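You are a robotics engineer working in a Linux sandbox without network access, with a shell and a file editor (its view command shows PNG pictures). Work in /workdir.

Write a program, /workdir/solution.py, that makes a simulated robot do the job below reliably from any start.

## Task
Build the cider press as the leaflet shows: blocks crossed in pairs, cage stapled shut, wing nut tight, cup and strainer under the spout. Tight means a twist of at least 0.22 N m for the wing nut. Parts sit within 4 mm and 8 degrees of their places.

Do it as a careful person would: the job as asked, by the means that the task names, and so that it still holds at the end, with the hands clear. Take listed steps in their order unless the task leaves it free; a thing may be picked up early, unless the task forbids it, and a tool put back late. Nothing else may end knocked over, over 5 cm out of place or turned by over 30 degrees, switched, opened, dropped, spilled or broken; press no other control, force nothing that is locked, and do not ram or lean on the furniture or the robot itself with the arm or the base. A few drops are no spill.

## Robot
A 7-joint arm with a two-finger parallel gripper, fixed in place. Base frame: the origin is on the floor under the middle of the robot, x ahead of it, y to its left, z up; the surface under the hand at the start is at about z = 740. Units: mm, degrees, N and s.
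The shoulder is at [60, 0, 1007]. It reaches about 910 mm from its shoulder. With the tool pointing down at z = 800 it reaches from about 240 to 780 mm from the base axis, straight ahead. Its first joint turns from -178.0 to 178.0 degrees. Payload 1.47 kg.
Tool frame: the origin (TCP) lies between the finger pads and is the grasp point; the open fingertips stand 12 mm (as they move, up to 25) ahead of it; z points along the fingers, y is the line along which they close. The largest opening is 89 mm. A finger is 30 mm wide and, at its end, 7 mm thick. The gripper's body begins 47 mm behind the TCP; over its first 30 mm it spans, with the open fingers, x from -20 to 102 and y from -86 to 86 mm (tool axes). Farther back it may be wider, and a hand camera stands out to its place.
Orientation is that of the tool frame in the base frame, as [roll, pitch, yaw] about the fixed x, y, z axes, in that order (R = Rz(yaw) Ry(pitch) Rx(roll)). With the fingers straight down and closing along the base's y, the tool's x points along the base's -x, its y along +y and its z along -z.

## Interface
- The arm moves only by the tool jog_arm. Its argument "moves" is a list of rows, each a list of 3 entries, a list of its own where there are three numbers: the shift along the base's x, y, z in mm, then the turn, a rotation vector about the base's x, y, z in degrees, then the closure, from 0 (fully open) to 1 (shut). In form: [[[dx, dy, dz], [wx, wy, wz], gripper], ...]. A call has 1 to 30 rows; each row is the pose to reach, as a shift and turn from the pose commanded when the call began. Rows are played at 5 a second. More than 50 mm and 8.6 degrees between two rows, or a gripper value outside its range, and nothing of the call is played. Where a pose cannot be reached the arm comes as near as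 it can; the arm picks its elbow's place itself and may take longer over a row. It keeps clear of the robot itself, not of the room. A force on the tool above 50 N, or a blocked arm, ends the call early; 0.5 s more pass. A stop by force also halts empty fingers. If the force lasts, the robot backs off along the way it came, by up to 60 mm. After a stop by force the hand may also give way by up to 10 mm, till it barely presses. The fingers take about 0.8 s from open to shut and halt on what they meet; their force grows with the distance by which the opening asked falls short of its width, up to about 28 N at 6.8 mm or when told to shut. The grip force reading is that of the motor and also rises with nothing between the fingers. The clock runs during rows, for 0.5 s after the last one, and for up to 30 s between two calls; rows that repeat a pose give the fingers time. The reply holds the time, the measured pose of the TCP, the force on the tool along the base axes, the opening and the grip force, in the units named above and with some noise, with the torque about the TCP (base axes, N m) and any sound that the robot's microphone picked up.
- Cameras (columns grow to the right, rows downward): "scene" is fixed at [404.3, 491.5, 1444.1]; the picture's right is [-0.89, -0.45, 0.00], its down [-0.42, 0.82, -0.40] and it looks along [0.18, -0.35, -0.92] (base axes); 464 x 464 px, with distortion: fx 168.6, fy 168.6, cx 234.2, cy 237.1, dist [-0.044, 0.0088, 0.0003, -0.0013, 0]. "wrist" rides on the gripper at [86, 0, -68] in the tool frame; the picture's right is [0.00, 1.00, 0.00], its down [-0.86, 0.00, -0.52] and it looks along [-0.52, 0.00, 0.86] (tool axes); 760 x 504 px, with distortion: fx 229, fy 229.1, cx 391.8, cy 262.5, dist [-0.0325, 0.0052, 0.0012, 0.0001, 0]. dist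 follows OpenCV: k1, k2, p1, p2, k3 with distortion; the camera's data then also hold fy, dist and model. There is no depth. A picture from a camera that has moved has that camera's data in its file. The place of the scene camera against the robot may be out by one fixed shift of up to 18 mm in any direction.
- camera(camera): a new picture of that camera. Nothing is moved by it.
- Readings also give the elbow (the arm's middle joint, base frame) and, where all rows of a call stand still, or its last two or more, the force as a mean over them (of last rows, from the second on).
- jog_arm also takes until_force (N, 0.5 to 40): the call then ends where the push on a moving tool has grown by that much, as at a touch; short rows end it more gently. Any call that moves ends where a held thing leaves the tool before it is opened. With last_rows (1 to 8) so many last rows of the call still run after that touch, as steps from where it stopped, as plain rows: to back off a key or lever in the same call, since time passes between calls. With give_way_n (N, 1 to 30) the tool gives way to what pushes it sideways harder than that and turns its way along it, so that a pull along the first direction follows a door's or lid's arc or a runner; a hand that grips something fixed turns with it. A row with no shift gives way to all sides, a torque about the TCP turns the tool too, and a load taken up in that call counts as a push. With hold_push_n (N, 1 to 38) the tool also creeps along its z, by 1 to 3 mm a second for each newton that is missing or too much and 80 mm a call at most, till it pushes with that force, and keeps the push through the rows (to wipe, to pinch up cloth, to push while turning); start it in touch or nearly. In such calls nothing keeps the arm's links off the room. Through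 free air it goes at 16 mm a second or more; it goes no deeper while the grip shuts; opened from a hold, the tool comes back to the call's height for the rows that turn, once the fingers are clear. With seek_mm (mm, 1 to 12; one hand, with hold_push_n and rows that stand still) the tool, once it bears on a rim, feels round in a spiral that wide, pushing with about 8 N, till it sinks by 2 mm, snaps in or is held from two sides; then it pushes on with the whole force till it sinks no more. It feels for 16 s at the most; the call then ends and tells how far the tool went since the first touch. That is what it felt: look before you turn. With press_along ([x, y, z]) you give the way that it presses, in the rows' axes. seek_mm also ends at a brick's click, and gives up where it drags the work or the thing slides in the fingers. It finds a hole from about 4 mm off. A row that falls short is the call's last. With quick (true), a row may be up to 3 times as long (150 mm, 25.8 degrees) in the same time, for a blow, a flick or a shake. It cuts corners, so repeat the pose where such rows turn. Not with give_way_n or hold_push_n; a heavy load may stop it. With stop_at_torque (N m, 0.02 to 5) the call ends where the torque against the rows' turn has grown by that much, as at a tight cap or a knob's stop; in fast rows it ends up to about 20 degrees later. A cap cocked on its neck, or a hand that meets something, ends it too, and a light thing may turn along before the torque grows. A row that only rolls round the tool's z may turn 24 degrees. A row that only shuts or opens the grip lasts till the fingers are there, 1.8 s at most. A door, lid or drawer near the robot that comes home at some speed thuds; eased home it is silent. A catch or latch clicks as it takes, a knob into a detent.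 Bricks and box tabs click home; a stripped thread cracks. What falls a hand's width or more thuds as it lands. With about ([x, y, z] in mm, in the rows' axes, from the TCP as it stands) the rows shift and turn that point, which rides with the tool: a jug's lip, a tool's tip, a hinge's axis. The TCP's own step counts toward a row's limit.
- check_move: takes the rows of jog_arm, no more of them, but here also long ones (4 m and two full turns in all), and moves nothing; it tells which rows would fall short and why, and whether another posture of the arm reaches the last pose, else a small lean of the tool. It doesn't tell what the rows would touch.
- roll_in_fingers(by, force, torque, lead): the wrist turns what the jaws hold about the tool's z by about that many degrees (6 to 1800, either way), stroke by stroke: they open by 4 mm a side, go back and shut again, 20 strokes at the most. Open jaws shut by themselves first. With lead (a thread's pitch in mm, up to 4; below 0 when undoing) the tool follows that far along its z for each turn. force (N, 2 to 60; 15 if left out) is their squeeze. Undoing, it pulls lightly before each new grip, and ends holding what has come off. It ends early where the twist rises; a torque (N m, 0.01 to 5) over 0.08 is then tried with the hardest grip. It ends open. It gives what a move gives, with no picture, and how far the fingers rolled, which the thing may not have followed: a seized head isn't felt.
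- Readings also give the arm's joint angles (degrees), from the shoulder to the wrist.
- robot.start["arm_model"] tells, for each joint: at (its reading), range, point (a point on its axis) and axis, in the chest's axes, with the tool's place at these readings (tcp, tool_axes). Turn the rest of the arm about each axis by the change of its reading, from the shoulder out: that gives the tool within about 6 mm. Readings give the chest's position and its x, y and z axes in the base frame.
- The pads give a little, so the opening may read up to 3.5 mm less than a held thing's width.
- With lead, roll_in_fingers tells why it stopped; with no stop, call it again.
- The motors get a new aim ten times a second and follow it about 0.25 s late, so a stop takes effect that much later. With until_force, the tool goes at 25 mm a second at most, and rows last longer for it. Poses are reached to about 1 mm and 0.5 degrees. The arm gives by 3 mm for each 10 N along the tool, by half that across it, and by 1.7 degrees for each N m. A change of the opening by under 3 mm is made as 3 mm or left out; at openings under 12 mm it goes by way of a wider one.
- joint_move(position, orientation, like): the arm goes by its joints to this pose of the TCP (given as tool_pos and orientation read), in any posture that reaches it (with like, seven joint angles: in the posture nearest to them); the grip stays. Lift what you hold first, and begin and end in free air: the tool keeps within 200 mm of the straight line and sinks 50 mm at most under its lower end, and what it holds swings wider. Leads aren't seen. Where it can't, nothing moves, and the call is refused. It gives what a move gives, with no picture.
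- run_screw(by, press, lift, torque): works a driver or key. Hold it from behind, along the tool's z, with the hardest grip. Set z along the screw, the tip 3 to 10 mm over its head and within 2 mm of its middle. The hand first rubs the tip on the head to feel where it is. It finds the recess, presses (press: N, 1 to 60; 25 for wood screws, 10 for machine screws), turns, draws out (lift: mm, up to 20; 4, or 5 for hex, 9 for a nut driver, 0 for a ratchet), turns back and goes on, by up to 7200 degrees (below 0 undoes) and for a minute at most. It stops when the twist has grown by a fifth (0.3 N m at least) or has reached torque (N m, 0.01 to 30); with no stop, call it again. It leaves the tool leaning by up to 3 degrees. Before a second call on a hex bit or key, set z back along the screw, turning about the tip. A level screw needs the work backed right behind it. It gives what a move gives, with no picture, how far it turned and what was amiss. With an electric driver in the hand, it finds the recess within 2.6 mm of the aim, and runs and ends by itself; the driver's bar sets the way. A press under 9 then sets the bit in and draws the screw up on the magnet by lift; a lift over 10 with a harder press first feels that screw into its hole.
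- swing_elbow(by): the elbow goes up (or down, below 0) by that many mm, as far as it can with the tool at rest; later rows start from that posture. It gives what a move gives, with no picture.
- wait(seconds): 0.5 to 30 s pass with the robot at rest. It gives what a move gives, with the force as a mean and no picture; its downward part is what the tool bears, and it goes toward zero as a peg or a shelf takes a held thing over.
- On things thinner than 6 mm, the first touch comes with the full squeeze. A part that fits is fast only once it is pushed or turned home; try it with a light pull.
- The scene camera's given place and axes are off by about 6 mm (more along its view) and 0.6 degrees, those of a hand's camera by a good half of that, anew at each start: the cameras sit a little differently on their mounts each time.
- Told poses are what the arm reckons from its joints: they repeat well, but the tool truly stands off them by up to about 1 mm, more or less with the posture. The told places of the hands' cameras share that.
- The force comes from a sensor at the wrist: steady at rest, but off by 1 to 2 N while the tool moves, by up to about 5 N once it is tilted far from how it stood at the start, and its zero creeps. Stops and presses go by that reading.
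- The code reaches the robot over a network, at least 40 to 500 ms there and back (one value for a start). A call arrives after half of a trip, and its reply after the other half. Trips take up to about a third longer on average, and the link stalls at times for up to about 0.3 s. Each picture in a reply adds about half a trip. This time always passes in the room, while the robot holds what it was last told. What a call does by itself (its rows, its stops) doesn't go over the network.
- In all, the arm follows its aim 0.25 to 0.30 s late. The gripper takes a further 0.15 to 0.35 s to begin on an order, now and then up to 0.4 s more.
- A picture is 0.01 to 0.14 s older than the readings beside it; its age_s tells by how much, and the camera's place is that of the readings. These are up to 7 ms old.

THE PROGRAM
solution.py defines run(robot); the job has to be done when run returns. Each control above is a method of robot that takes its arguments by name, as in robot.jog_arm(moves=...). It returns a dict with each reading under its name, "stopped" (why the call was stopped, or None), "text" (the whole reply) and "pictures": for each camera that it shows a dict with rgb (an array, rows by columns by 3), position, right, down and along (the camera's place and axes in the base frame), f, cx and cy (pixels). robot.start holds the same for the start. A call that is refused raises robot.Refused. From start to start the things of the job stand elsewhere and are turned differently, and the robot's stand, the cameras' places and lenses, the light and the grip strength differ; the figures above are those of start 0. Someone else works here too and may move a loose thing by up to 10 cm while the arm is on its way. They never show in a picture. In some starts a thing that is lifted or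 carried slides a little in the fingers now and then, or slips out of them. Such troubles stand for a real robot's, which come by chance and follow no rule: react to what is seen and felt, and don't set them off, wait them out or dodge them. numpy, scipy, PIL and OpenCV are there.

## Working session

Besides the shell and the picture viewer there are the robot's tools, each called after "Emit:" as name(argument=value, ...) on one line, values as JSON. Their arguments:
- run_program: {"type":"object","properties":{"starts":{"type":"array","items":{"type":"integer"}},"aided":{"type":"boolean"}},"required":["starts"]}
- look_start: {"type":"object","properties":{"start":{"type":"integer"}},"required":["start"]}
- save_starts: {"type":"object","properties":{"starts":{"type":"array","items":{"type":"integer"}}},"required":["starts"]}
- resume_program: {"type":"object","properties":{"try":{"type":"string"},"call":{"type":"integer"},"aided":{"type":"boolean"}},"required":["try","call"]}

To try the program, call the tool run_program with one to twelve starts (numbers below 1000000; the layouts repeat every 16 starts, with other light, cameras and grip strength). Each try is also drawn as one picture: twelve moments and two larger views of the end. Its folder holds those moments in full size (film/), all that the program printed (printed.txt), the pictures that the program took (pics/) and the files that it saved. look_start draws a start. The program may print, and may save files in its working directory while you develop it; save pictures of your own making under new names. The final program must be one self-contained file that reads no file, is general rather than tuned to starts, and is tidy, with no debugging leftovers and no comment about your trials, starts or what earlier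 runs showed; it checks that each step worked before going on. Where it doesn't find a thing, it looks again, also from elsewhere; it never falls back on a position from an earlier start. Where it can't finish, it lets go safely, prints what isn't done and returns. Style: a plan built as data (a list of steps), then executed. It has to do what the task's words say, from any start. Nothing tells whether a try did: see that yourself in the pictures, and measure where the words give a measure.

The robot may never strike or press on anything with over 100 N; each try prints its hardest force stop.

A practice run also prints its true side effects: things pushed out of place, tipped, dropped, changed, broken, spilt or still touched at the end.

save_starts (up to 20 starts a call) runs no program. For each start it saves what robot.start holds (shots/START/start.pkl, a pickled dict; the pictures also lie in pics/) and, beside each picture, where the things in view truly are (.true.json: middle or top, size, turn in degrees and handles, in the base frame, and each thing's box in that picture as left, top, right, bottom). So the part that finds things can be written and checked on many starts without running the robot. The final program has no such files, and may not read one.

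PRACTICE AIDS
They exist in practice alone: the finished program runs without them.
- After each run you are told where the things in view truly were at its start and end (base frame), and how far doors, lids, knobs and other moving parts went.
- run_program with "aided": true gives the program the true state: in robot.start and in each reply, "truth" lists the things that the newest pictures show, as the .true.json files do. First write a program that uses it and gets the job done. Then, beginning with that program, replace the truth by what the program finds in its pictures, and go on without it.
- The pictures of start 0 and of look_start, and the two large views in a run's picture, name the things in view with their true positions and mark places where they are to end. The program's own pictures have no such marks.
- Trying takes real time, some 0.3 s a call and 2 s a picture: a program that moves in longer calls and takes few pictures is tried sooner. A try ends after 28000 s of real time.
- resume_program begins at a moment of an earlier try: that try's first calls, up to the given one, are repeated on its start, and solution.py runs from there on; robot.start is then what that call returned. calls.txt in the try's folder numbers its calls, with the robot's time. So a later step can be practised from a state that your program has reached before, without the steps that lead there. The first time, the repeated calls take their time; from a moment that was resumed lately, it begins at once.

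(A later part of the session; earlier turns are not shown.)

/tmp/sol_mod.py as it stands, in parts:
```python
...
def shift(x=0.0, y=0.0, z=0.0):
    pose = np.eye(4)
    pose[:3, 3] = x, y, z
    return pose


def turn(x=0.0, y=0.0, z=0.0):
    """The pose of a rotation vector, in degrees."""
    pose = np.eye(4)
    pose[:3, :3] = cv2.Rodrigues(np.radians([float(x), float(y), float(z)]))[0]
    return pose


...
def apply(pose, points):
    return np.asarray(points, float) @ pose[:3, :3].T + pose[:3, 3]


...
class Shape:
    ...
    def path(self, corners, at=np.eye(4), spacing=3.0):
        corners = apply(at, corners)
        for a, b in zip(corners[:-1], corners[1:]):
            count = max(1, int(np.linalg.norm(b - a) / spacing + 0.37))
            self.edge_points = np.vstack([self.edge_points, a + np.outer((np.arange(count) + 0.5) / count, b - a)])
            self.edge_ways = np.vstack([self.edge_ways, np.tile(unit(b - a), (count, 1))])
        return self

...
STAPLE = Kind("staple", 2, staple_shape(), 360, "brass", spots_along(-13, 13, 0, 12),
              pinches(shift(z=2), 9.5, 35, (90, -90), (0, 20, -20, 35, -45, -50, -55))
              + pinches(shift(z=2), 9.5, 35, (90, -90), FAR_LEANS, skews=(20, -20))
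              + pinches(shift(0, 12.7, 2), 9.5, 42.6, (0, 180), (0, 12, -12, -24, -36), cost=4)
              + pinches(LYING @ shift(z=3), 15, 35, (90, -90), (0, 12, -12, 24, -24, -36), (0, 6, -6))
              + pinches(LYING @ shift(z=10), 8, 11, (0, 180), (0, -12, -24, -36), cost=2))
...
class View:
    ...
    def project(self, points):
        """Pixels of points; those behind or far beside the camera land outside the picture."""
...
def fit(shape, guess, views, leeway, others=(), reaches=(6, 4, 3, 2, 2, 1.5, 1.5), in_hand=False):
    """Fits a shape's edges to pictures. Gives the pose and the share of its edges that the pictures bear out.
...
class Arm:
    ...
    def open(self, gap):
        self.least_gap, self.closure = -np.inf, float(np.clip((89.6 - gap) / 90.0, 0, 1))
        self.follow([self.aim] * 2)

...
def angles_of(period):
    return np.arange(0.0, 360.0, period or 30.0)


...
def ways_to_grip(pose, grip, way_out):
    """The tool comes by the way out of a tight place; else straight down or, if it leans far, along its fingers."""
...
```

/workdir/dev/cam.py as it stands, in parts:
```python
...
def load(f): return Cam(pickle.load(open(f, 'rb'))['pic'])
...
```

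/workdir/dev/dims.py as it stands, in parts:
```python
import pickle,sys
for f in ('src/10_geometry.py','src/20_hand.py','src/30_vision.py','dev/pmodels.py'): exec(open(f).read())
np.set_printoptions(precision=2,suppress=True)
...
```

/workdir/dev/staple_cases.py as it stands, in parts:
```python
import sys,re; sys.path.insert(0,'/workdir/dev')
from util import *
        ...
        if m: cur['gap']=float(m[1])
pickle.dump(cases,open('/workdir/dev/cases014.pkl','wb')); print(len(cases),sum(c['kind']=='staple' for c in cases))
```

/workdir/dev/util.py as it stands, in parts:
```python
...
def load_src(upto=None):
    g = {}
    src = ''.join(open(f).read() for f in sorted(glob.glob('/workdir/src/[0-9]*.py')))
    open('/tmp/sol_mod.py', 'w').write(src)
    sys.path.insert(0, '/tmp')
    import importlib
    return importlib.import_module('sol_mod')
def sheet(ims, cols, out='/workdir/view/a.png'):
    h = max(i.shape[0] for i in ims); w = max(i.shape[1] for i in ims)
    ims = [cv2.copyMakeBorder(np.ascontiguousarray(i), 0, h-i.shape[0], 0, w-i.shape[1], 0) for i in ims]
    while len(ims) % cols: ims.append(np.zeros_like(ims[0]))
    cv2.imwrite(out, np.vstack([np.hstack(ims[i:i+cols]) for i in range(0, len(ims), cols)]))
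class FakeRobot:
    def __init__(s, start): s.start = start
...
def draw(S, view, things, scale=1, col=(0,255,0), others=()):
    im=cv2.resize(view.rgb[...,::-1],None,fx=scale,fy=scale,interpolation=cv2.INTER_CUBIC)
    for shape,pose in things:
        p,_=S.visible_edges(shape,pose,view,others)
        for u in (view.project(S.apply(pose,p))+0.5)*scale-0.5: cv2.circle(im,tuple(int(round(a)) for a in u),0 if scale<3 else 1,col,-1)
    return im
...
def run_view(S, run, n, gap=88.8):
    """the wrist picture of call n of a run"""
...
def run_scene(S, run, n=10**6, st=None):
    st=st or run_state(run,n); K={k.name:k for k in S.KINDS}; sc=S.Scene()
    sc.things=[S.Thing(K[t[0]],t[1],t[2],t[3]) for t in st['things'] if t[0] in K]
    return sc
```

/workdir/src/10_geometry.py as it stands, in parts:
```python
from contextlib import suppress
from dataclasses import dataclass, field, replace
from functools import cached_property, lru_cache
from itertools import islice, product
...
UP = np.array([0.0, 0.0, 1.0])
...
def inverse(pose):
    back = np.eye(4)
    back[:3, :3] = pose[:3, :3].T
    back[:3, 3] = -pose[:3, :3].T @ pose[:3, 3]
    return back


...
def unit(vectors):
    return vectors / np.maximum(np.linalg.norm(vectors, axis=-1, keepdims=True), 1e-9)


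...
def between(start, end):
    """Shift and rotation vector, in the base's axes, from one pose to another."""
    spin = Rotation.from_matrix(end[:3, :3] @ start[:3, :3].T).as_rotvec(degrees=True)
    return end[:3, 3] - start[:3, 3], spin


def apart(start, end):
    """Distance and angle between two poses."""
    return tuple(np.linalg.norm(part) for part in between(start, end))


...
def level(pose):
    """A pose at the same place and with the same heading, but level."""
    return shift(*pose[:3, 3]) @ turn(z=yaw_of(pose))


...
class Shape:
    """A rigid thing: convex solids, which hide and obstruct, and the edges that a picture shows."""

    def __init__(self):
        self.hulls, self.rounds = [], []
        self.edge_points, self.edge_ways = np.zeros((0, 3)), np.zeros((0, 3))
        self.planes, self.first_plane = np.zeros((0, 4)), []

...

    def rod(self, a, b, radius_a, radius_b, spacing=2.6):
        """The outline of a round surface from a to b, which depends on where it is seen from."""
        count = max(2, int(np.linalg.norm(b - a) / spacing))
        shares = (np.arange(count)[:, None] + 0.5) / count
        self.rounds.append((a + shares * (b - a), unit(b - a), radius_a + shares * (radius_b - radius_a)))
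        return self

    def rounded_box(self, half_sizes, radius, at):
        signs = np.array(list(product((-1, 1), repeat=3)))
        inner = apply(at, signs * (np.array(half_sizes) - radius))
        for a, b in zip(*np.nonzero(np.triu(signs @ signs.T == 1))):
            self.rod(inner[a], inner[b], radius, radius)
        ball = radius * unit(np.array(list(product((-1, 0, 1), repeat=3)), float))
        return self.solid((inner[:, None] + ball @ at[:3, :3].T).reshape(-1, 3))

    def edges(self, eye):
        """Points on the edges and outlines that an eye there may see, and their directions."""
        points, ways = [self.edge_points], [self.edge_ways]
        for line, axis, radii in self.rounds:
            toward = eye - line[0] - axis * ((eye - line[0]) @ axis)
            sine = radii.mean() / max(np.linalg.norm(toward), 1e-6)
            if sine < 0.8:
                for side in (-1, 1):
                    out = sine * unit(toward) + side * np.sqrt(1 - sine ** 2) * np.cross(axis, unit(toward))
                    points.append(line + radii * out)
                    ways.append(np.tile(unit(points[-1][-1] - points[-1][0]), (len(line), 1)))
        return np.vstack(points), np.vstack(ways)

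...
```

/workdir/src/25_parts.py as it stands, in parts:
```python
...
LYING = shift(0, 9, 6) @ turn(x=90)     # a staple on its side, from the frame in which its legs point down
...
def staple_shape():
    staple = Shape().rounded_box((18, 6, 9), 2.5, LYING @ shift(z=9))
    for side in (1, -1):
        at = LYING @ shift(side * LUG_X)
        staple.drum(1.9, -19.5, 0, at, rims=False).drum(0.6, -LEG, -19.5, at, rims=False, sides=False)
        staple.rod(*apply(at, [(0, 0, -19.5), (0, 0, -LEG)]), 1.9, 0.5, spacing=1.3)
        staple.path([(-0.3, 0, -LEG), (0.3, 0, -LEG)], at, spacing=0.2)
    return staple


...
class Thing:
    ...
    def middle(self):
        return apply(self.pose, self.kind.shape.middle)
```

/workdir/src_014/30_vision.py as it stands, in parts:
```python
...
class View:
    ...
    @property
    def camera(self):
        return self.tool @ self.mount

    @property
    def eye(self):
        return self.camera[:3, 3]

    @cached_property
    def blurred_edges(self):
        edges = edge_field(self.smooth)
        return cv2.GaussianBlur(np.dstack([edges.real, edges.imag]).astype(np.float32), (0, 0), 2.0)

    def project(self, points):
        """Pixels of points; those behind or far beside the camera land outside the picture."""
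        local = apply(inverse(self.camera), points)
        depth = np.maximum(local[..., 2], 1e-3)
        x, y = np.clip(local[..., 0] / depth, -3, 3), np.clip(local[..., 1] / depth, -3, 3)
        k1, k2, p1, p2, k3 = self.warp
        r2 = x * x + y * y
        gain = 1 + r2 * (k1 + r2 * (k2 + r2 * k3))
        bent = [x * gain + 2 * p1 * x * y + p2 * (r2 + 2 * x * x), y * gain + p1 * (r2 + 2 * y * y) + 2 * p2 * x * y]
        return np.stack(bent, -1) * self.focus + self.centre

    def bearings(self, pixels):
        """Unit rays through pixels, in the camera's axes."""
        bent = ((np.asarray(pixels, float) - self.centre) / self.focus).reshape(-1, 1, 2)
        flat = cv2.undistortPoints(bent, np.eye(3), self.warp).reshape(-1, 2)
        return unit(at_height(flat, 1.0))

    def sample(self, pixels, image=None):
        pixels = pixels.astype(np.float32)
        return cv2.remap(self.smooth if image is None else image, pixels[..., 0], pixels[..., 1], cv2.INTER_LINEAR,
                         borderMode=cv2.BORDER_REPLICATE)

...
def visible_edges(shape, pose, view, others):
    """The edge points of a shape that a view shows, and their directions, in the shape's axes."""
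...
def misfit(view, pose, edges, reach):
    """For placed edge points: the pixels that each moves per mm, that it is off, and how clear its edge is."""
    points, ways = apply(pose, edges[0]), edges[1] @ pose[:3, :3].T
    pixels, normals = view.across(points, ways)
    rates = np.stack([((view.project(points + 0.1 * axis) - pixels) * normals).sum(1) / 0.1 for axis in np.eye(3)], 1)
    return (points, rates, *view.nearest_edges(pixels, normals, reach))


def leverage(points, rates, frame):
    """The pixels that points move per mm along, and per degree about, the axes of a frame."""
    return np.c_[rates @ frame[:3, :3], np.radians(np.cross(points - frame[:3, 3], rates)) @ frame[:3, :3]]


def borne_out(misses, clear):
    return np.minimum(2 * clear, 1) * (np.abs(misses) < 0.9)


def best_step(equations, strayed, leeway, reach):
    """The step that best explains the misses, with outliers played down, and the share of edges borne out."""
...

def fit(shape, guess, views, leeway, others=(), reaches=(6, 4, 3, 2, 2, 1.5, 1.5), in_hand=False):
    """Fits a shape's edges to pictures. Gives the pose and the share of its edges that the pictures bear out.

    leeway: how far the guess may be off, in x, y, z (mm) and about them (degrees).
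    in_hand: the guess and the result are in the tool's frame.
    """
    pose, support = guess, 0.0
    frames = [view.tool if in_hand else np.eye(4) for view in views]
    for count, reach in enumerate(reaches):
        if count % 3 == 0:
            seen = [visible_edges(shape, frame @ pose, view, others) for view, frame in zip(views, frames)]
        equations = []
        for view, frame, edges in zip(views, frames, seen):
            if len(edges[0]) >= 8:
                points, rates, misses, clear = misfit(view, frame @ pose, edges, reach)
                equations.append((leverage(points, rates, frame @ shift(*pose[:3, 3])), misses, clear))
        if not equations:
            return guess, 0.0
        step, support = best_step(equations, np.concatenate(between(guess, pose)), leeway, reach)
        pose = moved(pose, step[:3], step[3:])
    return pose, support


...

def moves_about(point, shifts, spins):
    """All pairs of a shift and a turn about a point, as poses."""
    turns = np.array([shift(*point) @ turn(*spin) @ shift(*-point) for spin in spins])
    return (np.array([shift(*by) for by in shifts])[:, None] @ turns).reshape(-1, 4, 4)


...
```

View /workdir/view/a.png

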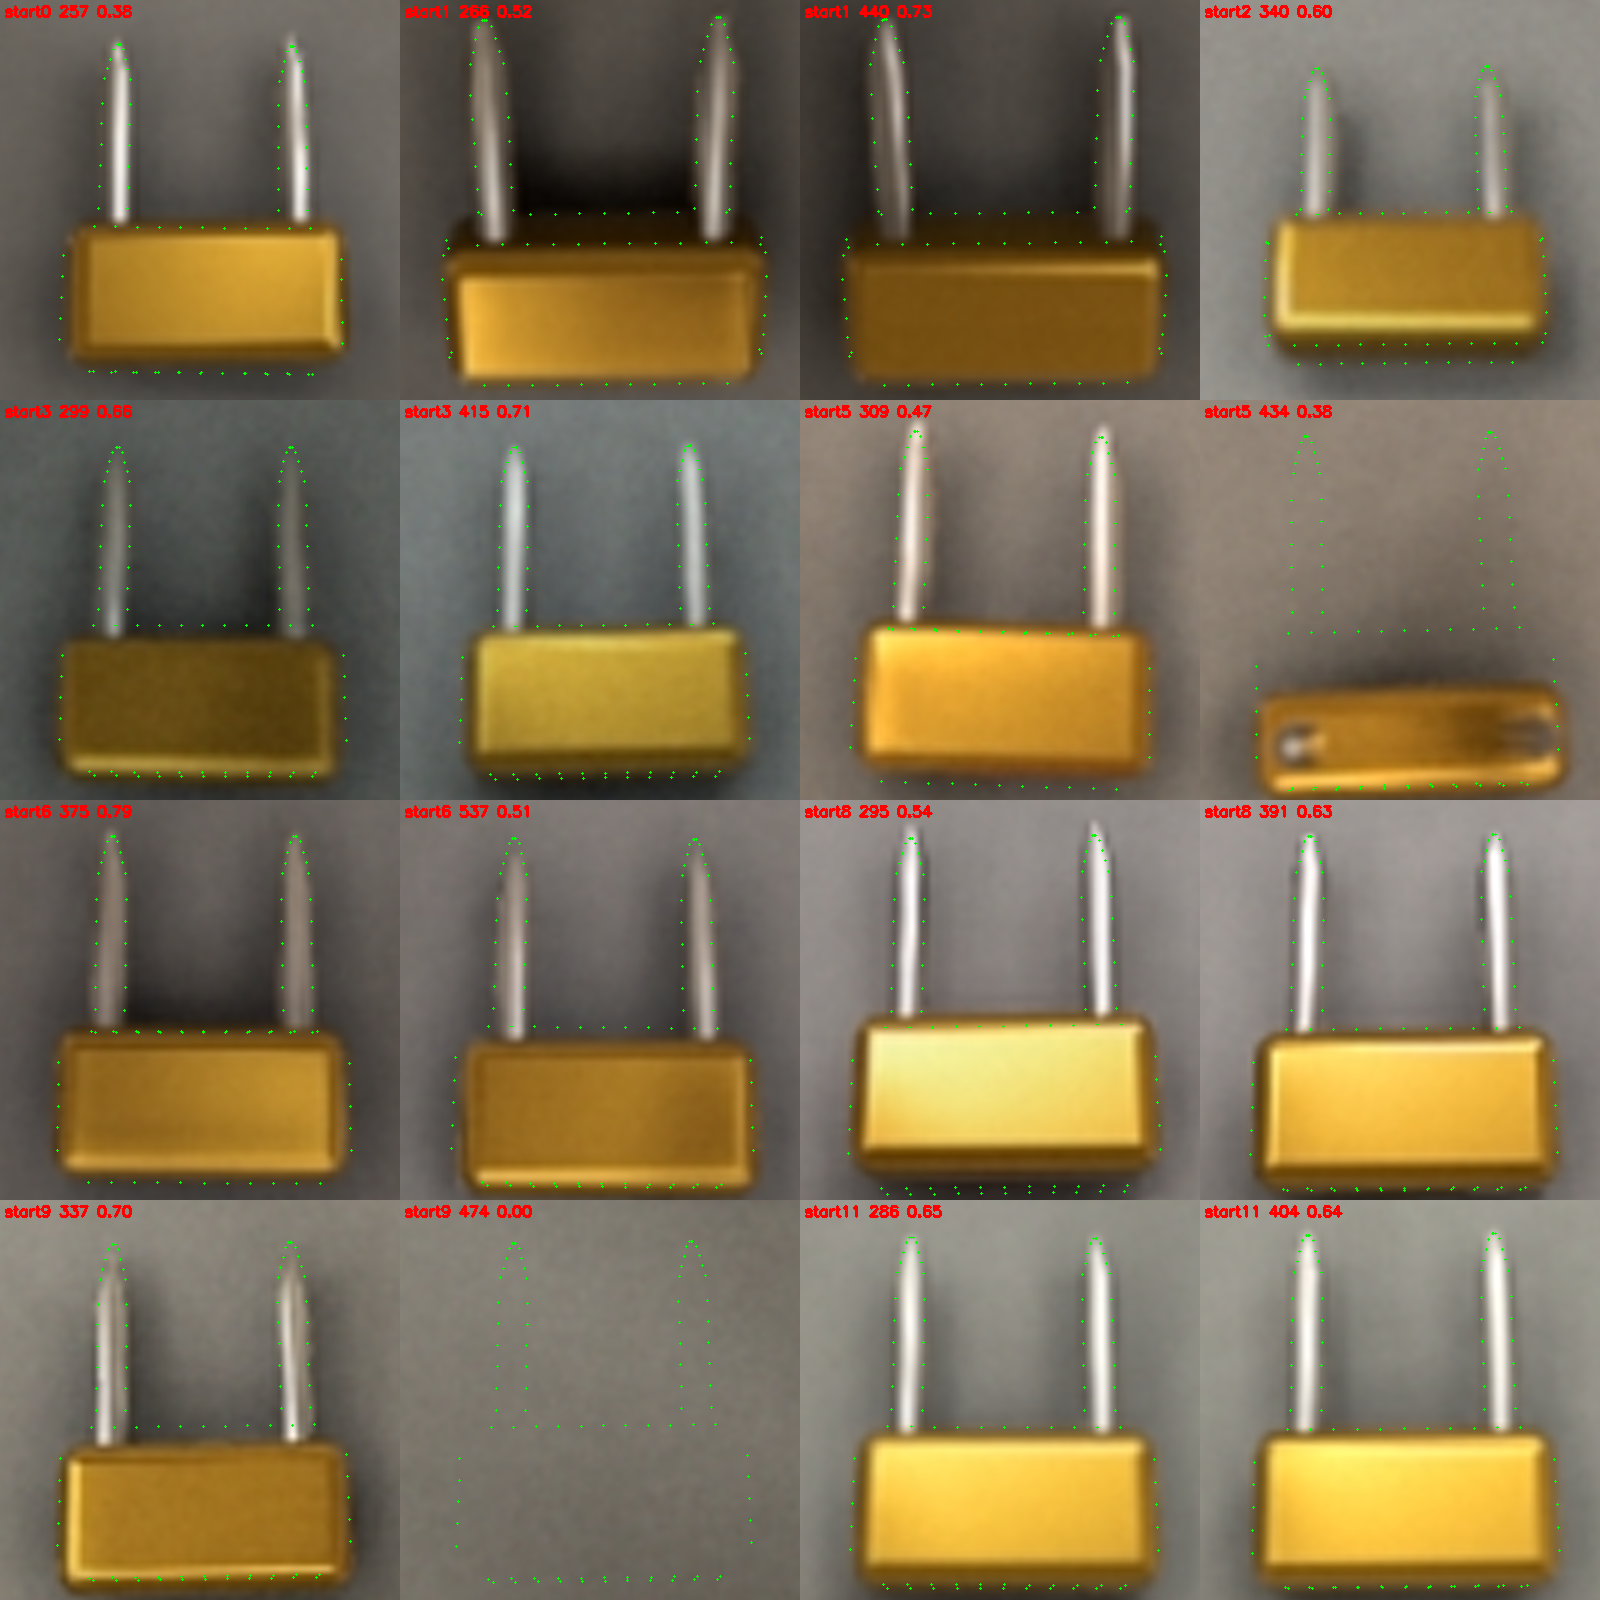

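```bash
cd /workdir; cat > dev/t_a.py <<'E'
import sys; sys.path.insert(0,'/workdir/dev')
from util import *
S=load_src(); np.set_printoptions(precision=1,suppress=True,linewidth=160)
cases=[c for c in pickle.load(open('/workdir/dev/cases014.pkl','rb')) if c['kind']=='staple' and c['look']]
def dull(v):
    r,g,b=np.moveaxis(v.smooth,2,0); y=(g-b)/(g+b+25)
    w=np.clip((y-0.1)/0.3,0,1)[...,None]
    v.smooth=(v.smooth*np.clip(1-2*w,0,1)*0+v.smooth*(1-w)**2+w*np.float32([255,255,0])).astype(np.float32)
    v.rgb=v.smooth.clip(0,255).astype(np.uint8)
ims=[];sups=[]
for c in [c for c in cases if c['pos'][2]<745][::6][:8]:
    v=run_view(S,c['run'],c['look'],57); dull(v); g=S.shift(*c['pos'][:2],739.8)@S.turn(z=c['yaw'])
    p,sup=S.fit(S.STAPLE.shape,g,[v],np.array([3,3,0.5,0.1,0.1,3])); sups.append(sup)
    im=draw(S,v,[(S.STAPLE.shape,p)],6,(255,0,0)); u=(v.project(S.apply(p,S.STAPLE.shape.middle))*6).astype(int); im=im[max(u[1]-200,0):u[1]+200,max(u[0]-200,0):u[0]+200].copy()
    cv2.putText(im,'%s %d %.2f'%(c['run'][4:],c['look'],sup),(4,16),0,0.5,(0,0,255),2); ims.append(im)
for r,n in [(1,310),(1,312),(1,378),(1,466),(1,468),(2,326),(2,364),(11,312)]:
    v=run_view(S,f'014_start{r}',n,36); dull(v); ims.append(cv2.resize(v.rgb[130:290,312:472,::-1],(400,400),interpolation=cv2.INTER_CUBIC))
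sheet(ims,4); print(np.mean(sups))
E
python3 dev/t_a.py
```

```text
0.64758646
```

View /workdir/view/a.png

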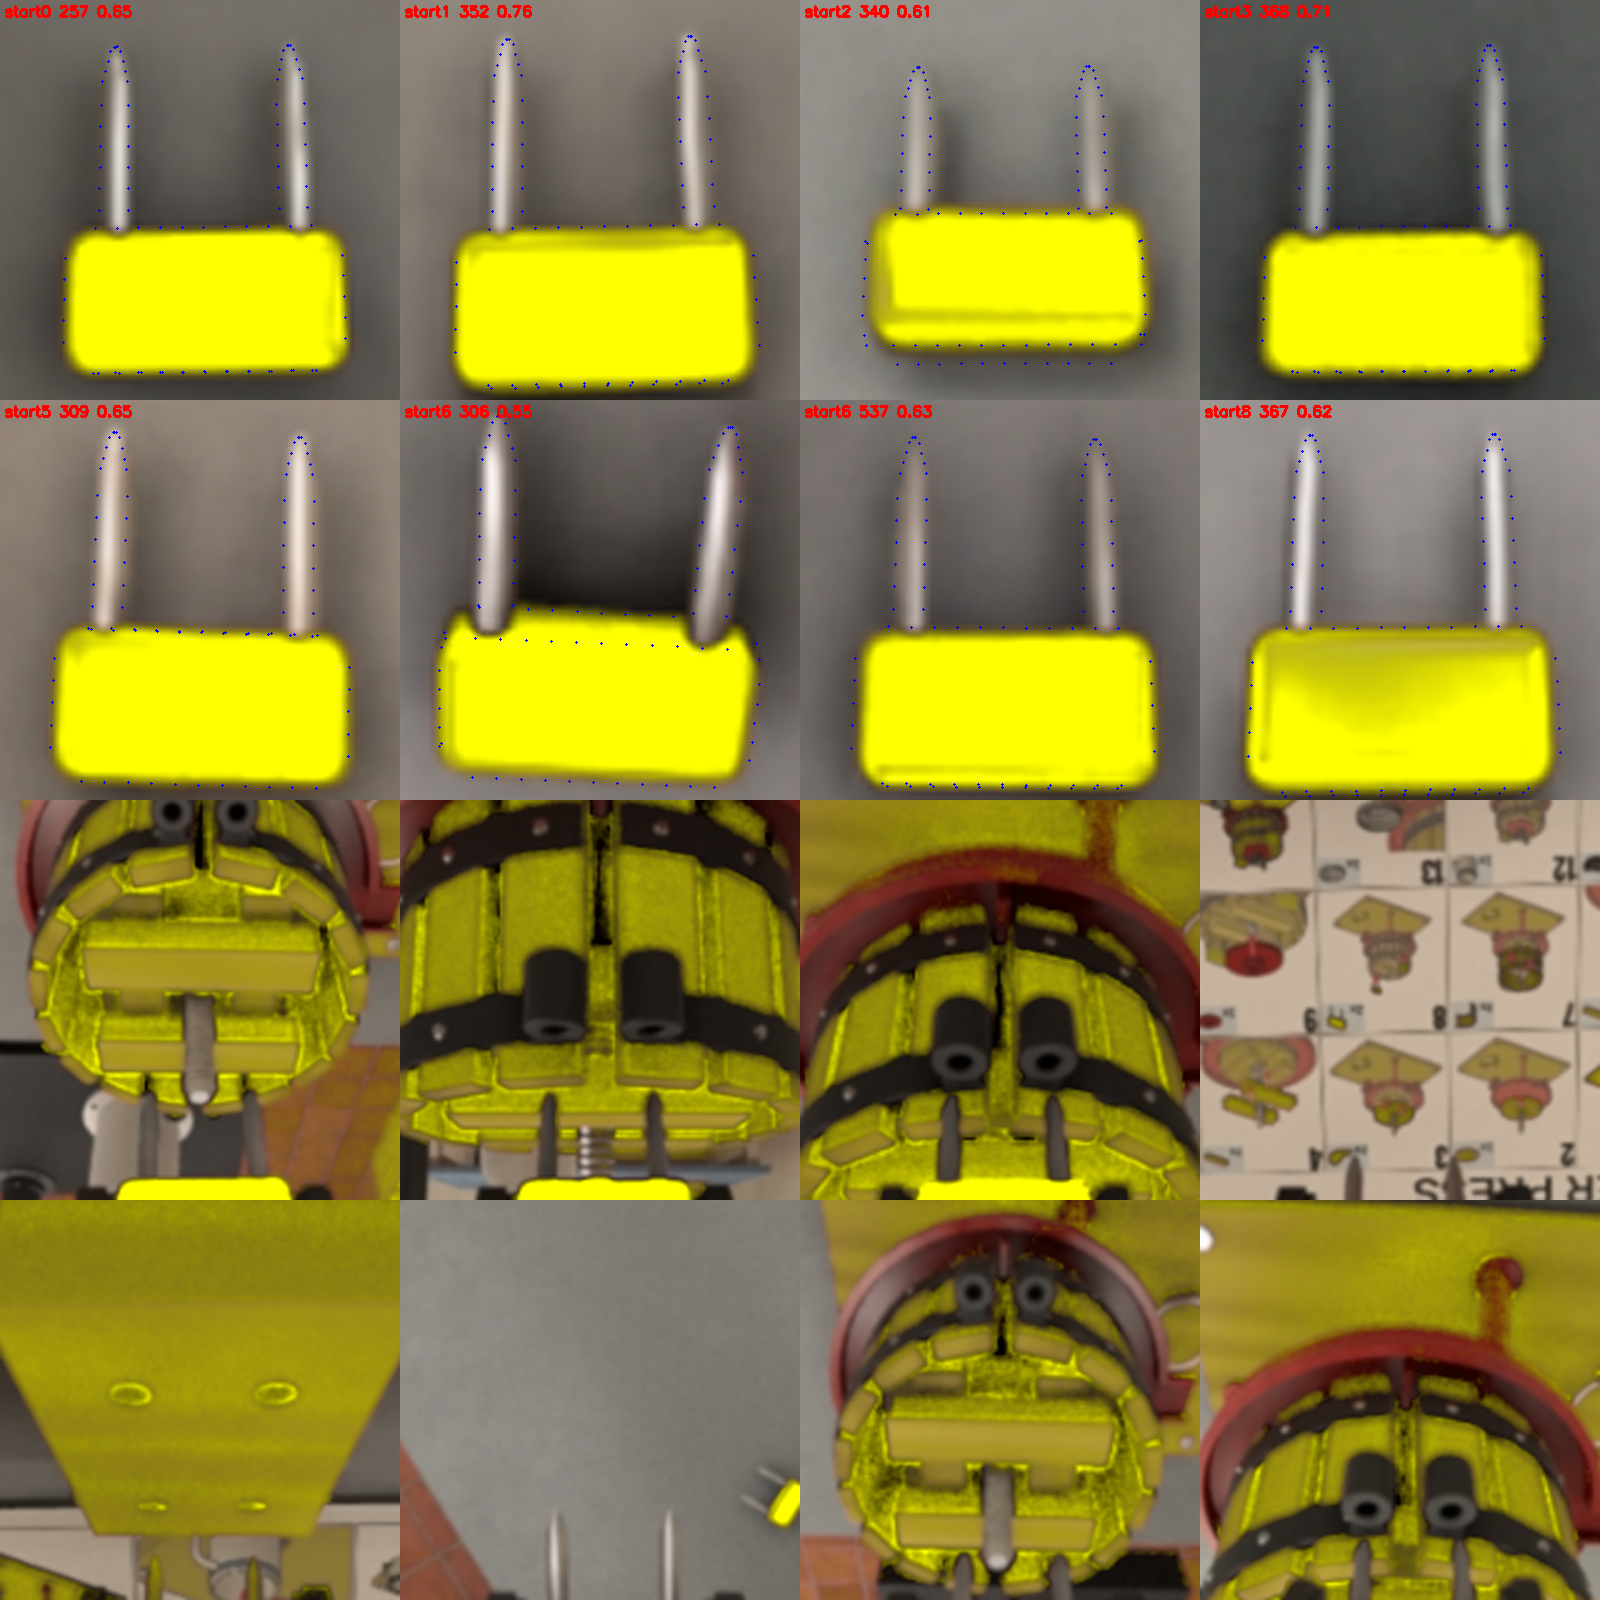

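```bash
cd /workdir; python3 - <<'E'
import sys; sys.path.insert(0,'dev'); from sub import sub
G='src/10_geometry.py'
sub(G,'''    def rod(self, a, b, radius_a, radius_b, spacing=2.6):
        """The outline of a round surface from a to b, which depends on where it is seen from."""
        count = max(2, int(np.linalg.norm(b - a) / spacing))
        shares = (np.arange(count)[:, None] + 0.5) / count
        self.rounds.append((a + shares * (b - a), unit(b - a), radius_a + shares * (radius_b - radius_a)))
''','''    def rod(self, a, b, radius_a, radius_b, spacing=2.6, faces=np.zeros((0, 3))):
        """The outline of a round surface from a to b, all round or only between faces with these normals."""
        count = max(2, int(np.linalg.norm(b - a) / spacing))
        shares = (np.arange(count)[:, None] + 0.5) / count
        self.rounds.append((a + shares * (b - a), unit(b - a), radius_a + shares * (radius_b - radius_a), faces))
''')
sub(G,"            self.rod(inner[a], inner[b], radius, radius)\n","            self.rod(inner[a], inner[b], radius, radius, 1.8, (at[:3, :3] * signs[a]).T[signs[a] == signs[b]])\n")
sub(G,"for line, axis, radii in self.rounds:","for line, axis, radii, faces in self.rounds:")
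sub(G,'''            if sine < 0.8:
                for side in (-1, 1):
                    out = sine * unit(toward) + side * np.sqrt(1 - sine ** 2) * np.cross(axis, unit(toward))
                    points.append(line + radii * out)
                    ways.append(np.tile(unit(points[-1][-1] - points[-1][0]), (len(line), 1)))
''','''            for side in (-1, 1) if sine < 0.8 else ():
                out = sine * unit(toward) + side * np.sqrt(1 - sine ** 2) * np.cross(axis, unit(toward))
                if (faces @ out > -0.01).all():
                    points.append(line + radii * out)
                    ways.append(np.tile(unit(points[-1][-1] - points[-1][0]), (len(line), 1)))
''')
sub(G,'''    def __init__(self):
        self.hulls, self.rounds = [], []''','''    def __init__(self, gleams=False):
        self.gleams, self.hulls, self.rounds = gleams, [], []''')
sub('src/25_parts.py',"Shape().rounded_box((18, 6, 9), 2.5, LYING @ shift(z=9))","Shape(gleams=True).rounded_box((17.7, 5.8, 8.8), 2.5, LYING @ shift(z=9))")
V='src/30_vision.py'
sub(V,'''    @cached_property
    def blurred_edges(self):''','''    @cached_property
    def dulled(self):
        """The same view with all that is as yellow as brass painted flat, so that its gleams give no edges."""
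        view, (_, green, blue) = copy(self), np.split(self.smooth, 3, axis=2)
        brass = np.clip(((green - blue) / (green + blue + 25) - 0.1) / 0.3, 0, 1)
        view.smooth = self.smooth * (1 - brass) ** 2 + brass * np.float32([255, 255, 0])
        vars(view).pop("blurred_edges", None)
        return view

    def suited(self, shape):
        return self.dulled if shape.gleams else self

    @cached_property
    def blurred_edges(self):''')
sub(G,"from contextlib import suppress\n","from contextlib import suppress\nfrom copy import copy\n")
s=open(V).read()
i=s.index("def fit(shape"); j=s.index("def moves_about")
s=s[:i]+'''def fit(shape, guess, views, leeway, others=(), reaches=(6, 4, 3, 2, 2, 1.5, 1.5), frame=None):
    """Fits a shape's edges to pictures. Gives the pose and the share of its edges that the pictures bear out.

    leeway: how far the guess may be off along (mm) and about (degrees) the axes of a frame, or the base's at its middle.
    """
    frame = shift(*apply(guess, shape.middle)) if frame is None else frame
    pose, strayed, views = guess, np.zeros(6), [view.suited(shape) for view in views]
    for count, reach in enumerate(reaches):
        if count % 3 == 0:
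            seen = [visible_edges(shape, pose, view, others) for view in views]
        misfits = [misfit(view, pose, edges, reach) for view, edges in zip(views, seen) if len(edges[0]) >= 8]
        if not misfits:
            return guess, 0.0
        equations = [(leverage(points, rates, frame), misses, clear) for points, rates, misses, clear in misfits]
        step, support = best_step(equations, strayed, np.array(leeway, float), reach)
        strayed += step
        pose = frame @ shift(*strayed[:3]) @ turn(*strayed[3:]) @ inverse(frame) @ guess
    return pose, support


def weakest_support(shape, pose, view, others, axes):
    """The share of edges borne out among those that hold a shape against the shift, along some axes, for which it is least."""
    edges = visible_edges(shape, pose, view, others)
    if len(edges[0]) < 8:
        return 0.0
    _, rates, misses, clear = misfit(view.suited(shape), pose, edges, 1.5)
    rates = rates @ axes
    return linalg.eigvalsh(rates.T * borne_out(misses, clear) @ rates, rates.T @ rates + 1e-6 * np.eye(2))[0]


def likeliest(shape, guess, view, moves, others, doubts=0.0):
    """The few unlike moves (poses that act on the guess) after which a shape's edges meet most edges of a picture."""
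    points, ways = (part[::len(part) // 120 + 1] for part in visible_edges(shape, guess, view, others))
    if len(points) < 8:
        return []
    turns = (moves @ guess)[:, :3, :3].transpose(0, 2, 1)
    placed = points @ turns + (moves @ guess)[:, None, :3, 3]
    pixels, normals = view.across(placed, ways @ turns)
    edges = view.sample(pixels, view.suited(shape).blurred_edges) @ [1, -1j]
    chosen = []
    for index in np.argsort(doubts - (edges * (normals @ [1, 1j]) ** 2).real.mean(1))[:100]:
        if all(np.linalg.norm(placed[index] - placed[other], axis=1).max() > 6 for other in chosen):
            chosen.append(index)
    return moves[chosen[:4]]


def locate(shape, guess, view, leeway, others, period):
    """Fits a shape to a close view: near the guess or, failing that, shifted and turned. Gives its pose and support."""
    def fit_from(start):
        pose, support = fit(shape, start, [view], leeway, others)
        return pose, (support + 2 * weakest_support(shape, pose, view, others, level(pose)[:3, :2])) / 3

    near = fit_from(guess)
    if near[1] > 0.72:
        return near
    span, spins = np.arange(-21, 22, 3), np.outer(range(-48, 49, 6) if period else [0], UP)
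    moves = moves_about(apply(guess, shape.middle), product(span, span, [0]), spins)
    far = [fit_from(move @ guess) for move in likeliest(shape, guess, view, moves, others)]
    return max([found for found in far if found[1] > near[1] + 0.08], key=lambda found: found[1], default=near)


def locate_held(shape, guess, point, view, others):
    """Fits a shape that the pads hold at a point. Gives its pose, and whether it has slid from the guess.

    One view tells little along its line of sight, so the guess holds unless a slide clearly changes the picture.
    """
    closing = view.tool[:3, 1]
    across = unit(np.cross(closing, apply(guess, point) - view.eye))
    axes = np.eye(4)
    axes[:3, :3] = np.c_[across, closing, np.cross(across, closing)]

    def fit_from(start, depth):
        pose, support = fit(shape, start, [view], (2, 0.7, depth, 1.5, 3 * depth, 1.5), others, (4, 3, 2, 1.5, 1.5),
                            shift(*apply(start, point)) @ axes)
        return pose, (support + weakest_support(shape, pose, view, others, axes[:3, :2])) / 2

    def change(pose):
        points = visible_edges(shape, near, view, others)[0]
        return np.linalg.norm(view.project(apply(pose, points)) - view.project(apply(near, points)), axis=1).max(initial=0)

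    near, support = fit_from(guess, 0.5)
    down = unit(closing * closing[2] - UP)
    slides = np.array(list(product(np.arange(-8, 25, 2), np.arange(-12, 13, 3))))
    spins = np.arange(-40, 41, 4)
    moves = moves_about(apply(guess, point), slides @ [down, np.cross(down, closing)], np.outer(spins, closing))
    doubts = (((slides / (150, 40)) ** 2).sum(1)[:, None] + (spins / 130) ** 2).ravel()
    far = [fit_from(move @ guess, 1.5) for move in likeliest(shape, guess, view, moves, others, doubts)]
    far = [found for found in far if found[1] > max(support + 0.12, 0.45) and change(found[0]) > 4]
    return (max(far, key=lambda found: found[1])[0], True) if far else (near, False)


'''+s[j:]
open(V,'w').write(s)
E
cat > dev/t_held.py <<'E'
import sys; sys.path.insert(0,'/workdir/dev')
from util import *
S=load_src(); np.set_printoptions(precision=1,suppress=True,linewidth=160)
K={k.name:k for k in S.KINDS}
cases=[c for c in pickle.load(open('/workdir/dev/cases014.pkl','rb')) if c['held'] and c['gap'] and (sys.argv[1]=='all' and c['kind']!='staple' or c['kind']==sys.argv[1])]
def lean(p): return -np.degrees(np.arcsin(p[2,0]))
res={}; ims=[]
for c in cases[int(sys.argv[2])::2]:
    k=K[c['kind']]; v0=run_view(S,c['run'],c['look'],57)
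    # the grip: the one whose lean and place agree best with the look before it
    if k is S.STAPLE and c['pos'][2]>750: th=S.shift(*(c['pos']+c['d']))@S.turn(z=c['yaw'])@S.inverse(S.turn(x=90))
    else: th=S.shift(*(c['pos']+c['d']))@S.turn(z=c['yaw'])
    best=None
    for a in S.angles_of(k.period):
      for g in k.grips:
        if abs(g.width-c['gap'])>3: continue
        for way in S.ways_to_grip(th@S.turn(z=a),g,()):
            d,r=S.apart(way[0],v0.tool)
            if not k.period: r=abs(lean(way[0])-lean(v0.tool)); d=abs(way[0][2,3]-v0.tool[2,3])
            elif c['pos'][2]>750 and k is S.STAPLE: d=np.linalg.norm((way[0]-v0.tool)[:2,3])
            if best is None or d+r<best[0]: best=(d+r,g)
    if best is None or best[0]>12: continue
    g=best[1]
    for n in c['held'][:3]:
        v=run_view(S,c['run'],n,c['gap']); guess=v.tool@S.inverse(g.pose); sc=run_scene(S,c['run'],n)
        p,slid=S.locate_held(k.shape,guess,g.point,v,[t.body for t in sc.things if t.built])
        d=v.tool[:3,:3].T@(S.apply(p,g.point)-S.apply(guess,g.point)); r=v.tool[:3,:3].T@S.between(guess,p)[1]
        if not slid: res.setdefault((k.name,round(lean(v.tool)/12)*12),[]).append(np.r_[d,r])
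        if slid or np.linalg.norm(d)>2.5 or np.linalg.norm(r)>4:
            print(c['run'][4:],n,k.name,round(lean(v.tool)),d,r,'SLID' if slid else '')
            im=draw(S,v,[(k.shape,p)],3); u=(v.project(S.apply(p,g.point))*3).astype(int); R=180 if k is S.STAPLE else 360
            im=cv2.resize(im[max(u[1]-R,0):u[1]+R,max(u[0]-R,0):u[0]+R],(400,400),interpolation=cv2.INTER_AREA); cv2.putText(im,'%s %d %s'%(c['run'][4:],n,slid),(4,16),0,0.5,(0,0,255),2); ims.append(im)
for k,v in sorted(res.items()): print(k,len(v),np.mean(v,0),np.std(v,0))
if ims: sheet(ims[:12],4,'/workdir/view/h%s.png'%sys.argv[2])
E
export OMP_NUM_THREADS=1 OPENBLAS_NUM_THREADS=1; time (python3 dev/t_held.py staple 0 > /tmp/o1.txt 2>&1 & sleep 1; python3 dev/t_held.py staple 1 > /tmp/o2.txt 2>&1; wait); cat /tmp/o1.txt /tmp/o2.txt
```

```text
start1 310 staple 24 [ 0.6 -0.1  0.9] [ 0.4 15.  -0.1] SLID
start1 381 staple -36 [-7.1 -0.2  9.7] [0.  6.5 0.1] SLID
start2 326 staple -20 [-5.3 -0.1  7. ] [-0.  -4.6 -0. ] SLID
start2 328 staple -28 [-6.8 -0.2  7.7] [-0.2 -8.4  0. ] SLID
start8 501 staple 4 [-0.5 -0.6  1.5] [ 1.   5.3 -0.5] SLID
start9 345 staple 38 [-4.6 -0.2  2.8] [-0.4  8.4  0.2] SLID
start11 392 staple -38 [-4.2 -0.   5.1] [-0.3 11.1  0.3] SLID
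start15 376 staple -12 [ 4.7 -0.  -6.9] [  0.1 -13.1  -0. ] SLID
start15 378 staple -8 [ 3.2 -0.  -5.6] [ -0.2 -12.9   0.3] SLID
('staple', -48) 11 [-0.3 -0.  -0.3 -0.   0.3  0. ] [0.4 0.3 0.5 0.3 0.3 0.3]
('staple', -36) 6 [-0.1  0.1 -0.1 -0.   0.2  0.1] [0.3 0.2 0.2 0.2 0.3 0.1]
('staple', -12) 3 [ 0.4 -0.1  0.5  0.1 -0.   0.1] [0.  0.1 0.  0.1 0.3 0.1]
('staple', 0) 15 [-0.   0.   0.  -0.2 -0.2 -0. ] [0.8 0.2 0.7 0.2 0.8 0.2]
('staple', 12) 1 [-1.4 -0.1 -1.2  1.1  0.6 -0.5] [0. 0. 0. 0. 0. 0.]
('staple', 24) 9 [ 0.1  0.  -0.   0.2  0.6 -0. ] [0.6 0.2 0.5 0.5 0.5 0.2]
('staple', 36) 40 [-0.1 -0.1 -0.1  0.   0.4 -0.1] [0.5 0.1 0.6 0.3 0.5 0.3]
('staple', 48) 8 [ 0.2 -0.2  0.2 -0.1  0.5  0.1] [0.4 0.1 0.5 0.3 0.4 0.2]
start0 327 staple -43 [-6.9 -0.1  7.4] [ 0.3 -5.7 -0.3] SLID
start1 292 staple 35 [ 2.  -0.1  2.4] [-0.7 -0.4  0.7] 
start1 294 staple 34 [-1.4  0.1  7.8] [-0.5  7.9  0.3] SLID
start6 356 staple 27 [-4.2  0.   7.6] [-0.2 20.4  0.1] SLID
start6 401 staple 24 [1.7 0.3 2.8] [-0.6  8.   0.3] SLID
start6 403 staple 22 [ 3.5 -0.3  0.6] [-0.  -1.2  0.4] SLID
('staple', -48) 4 [-0.3  0.1 -0.3  0.1 -0.1 -0. ] [0.4 0.3 0.5 0.1 0.2 0.2]
('staple', -36) 4 [ 0.2 -0.1  0.2  0.2  0.1 -0.2] [0.3 0.4 0.3 0.2 0.1 0.1]
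('staple', -24) 2 [-0.3  0.1 -0.2 -0.1  0.1  0.2] [0. 0. 0. 0. 0. 0.]
('staple', -12) 7 [ 0.   0.   0.  -0.1  0.1  0. ] [0.3 0.1 0.3 0.5 1.  0.2]
('staple', 0) 23 [-0.1  0.  -0.  -0.  -0.1 -0.1] [0.6 0.2 0.6 0.2 0.7 0.2]
('staple', 12) 5 [ 0.2 -0.   0.2 -0.1  0.5  0. ] [0.7 0.1 0.5 0.2 0.7 0.2]
('staple', 24) 2 [-0.2  0.2 -0.3 -0.6  0.7  0.1] [0.2 0.1 0.1 0.2 0.4 0.1]
('staple', 36) 29 [ 0.1 -0.1  0.2  0.   0.4 -0. ] [0.7 0.1 0.7 0.3 0.3 0.3]
('staple', 48) 7 [ 0.3 -0.1  0.4 -0.1  0.1  0.1] [0.5 0.1 0.5 0.3 0.1 0.2]
real	0m24.344s
user	0m43.775s
sys	0m2.385s
```

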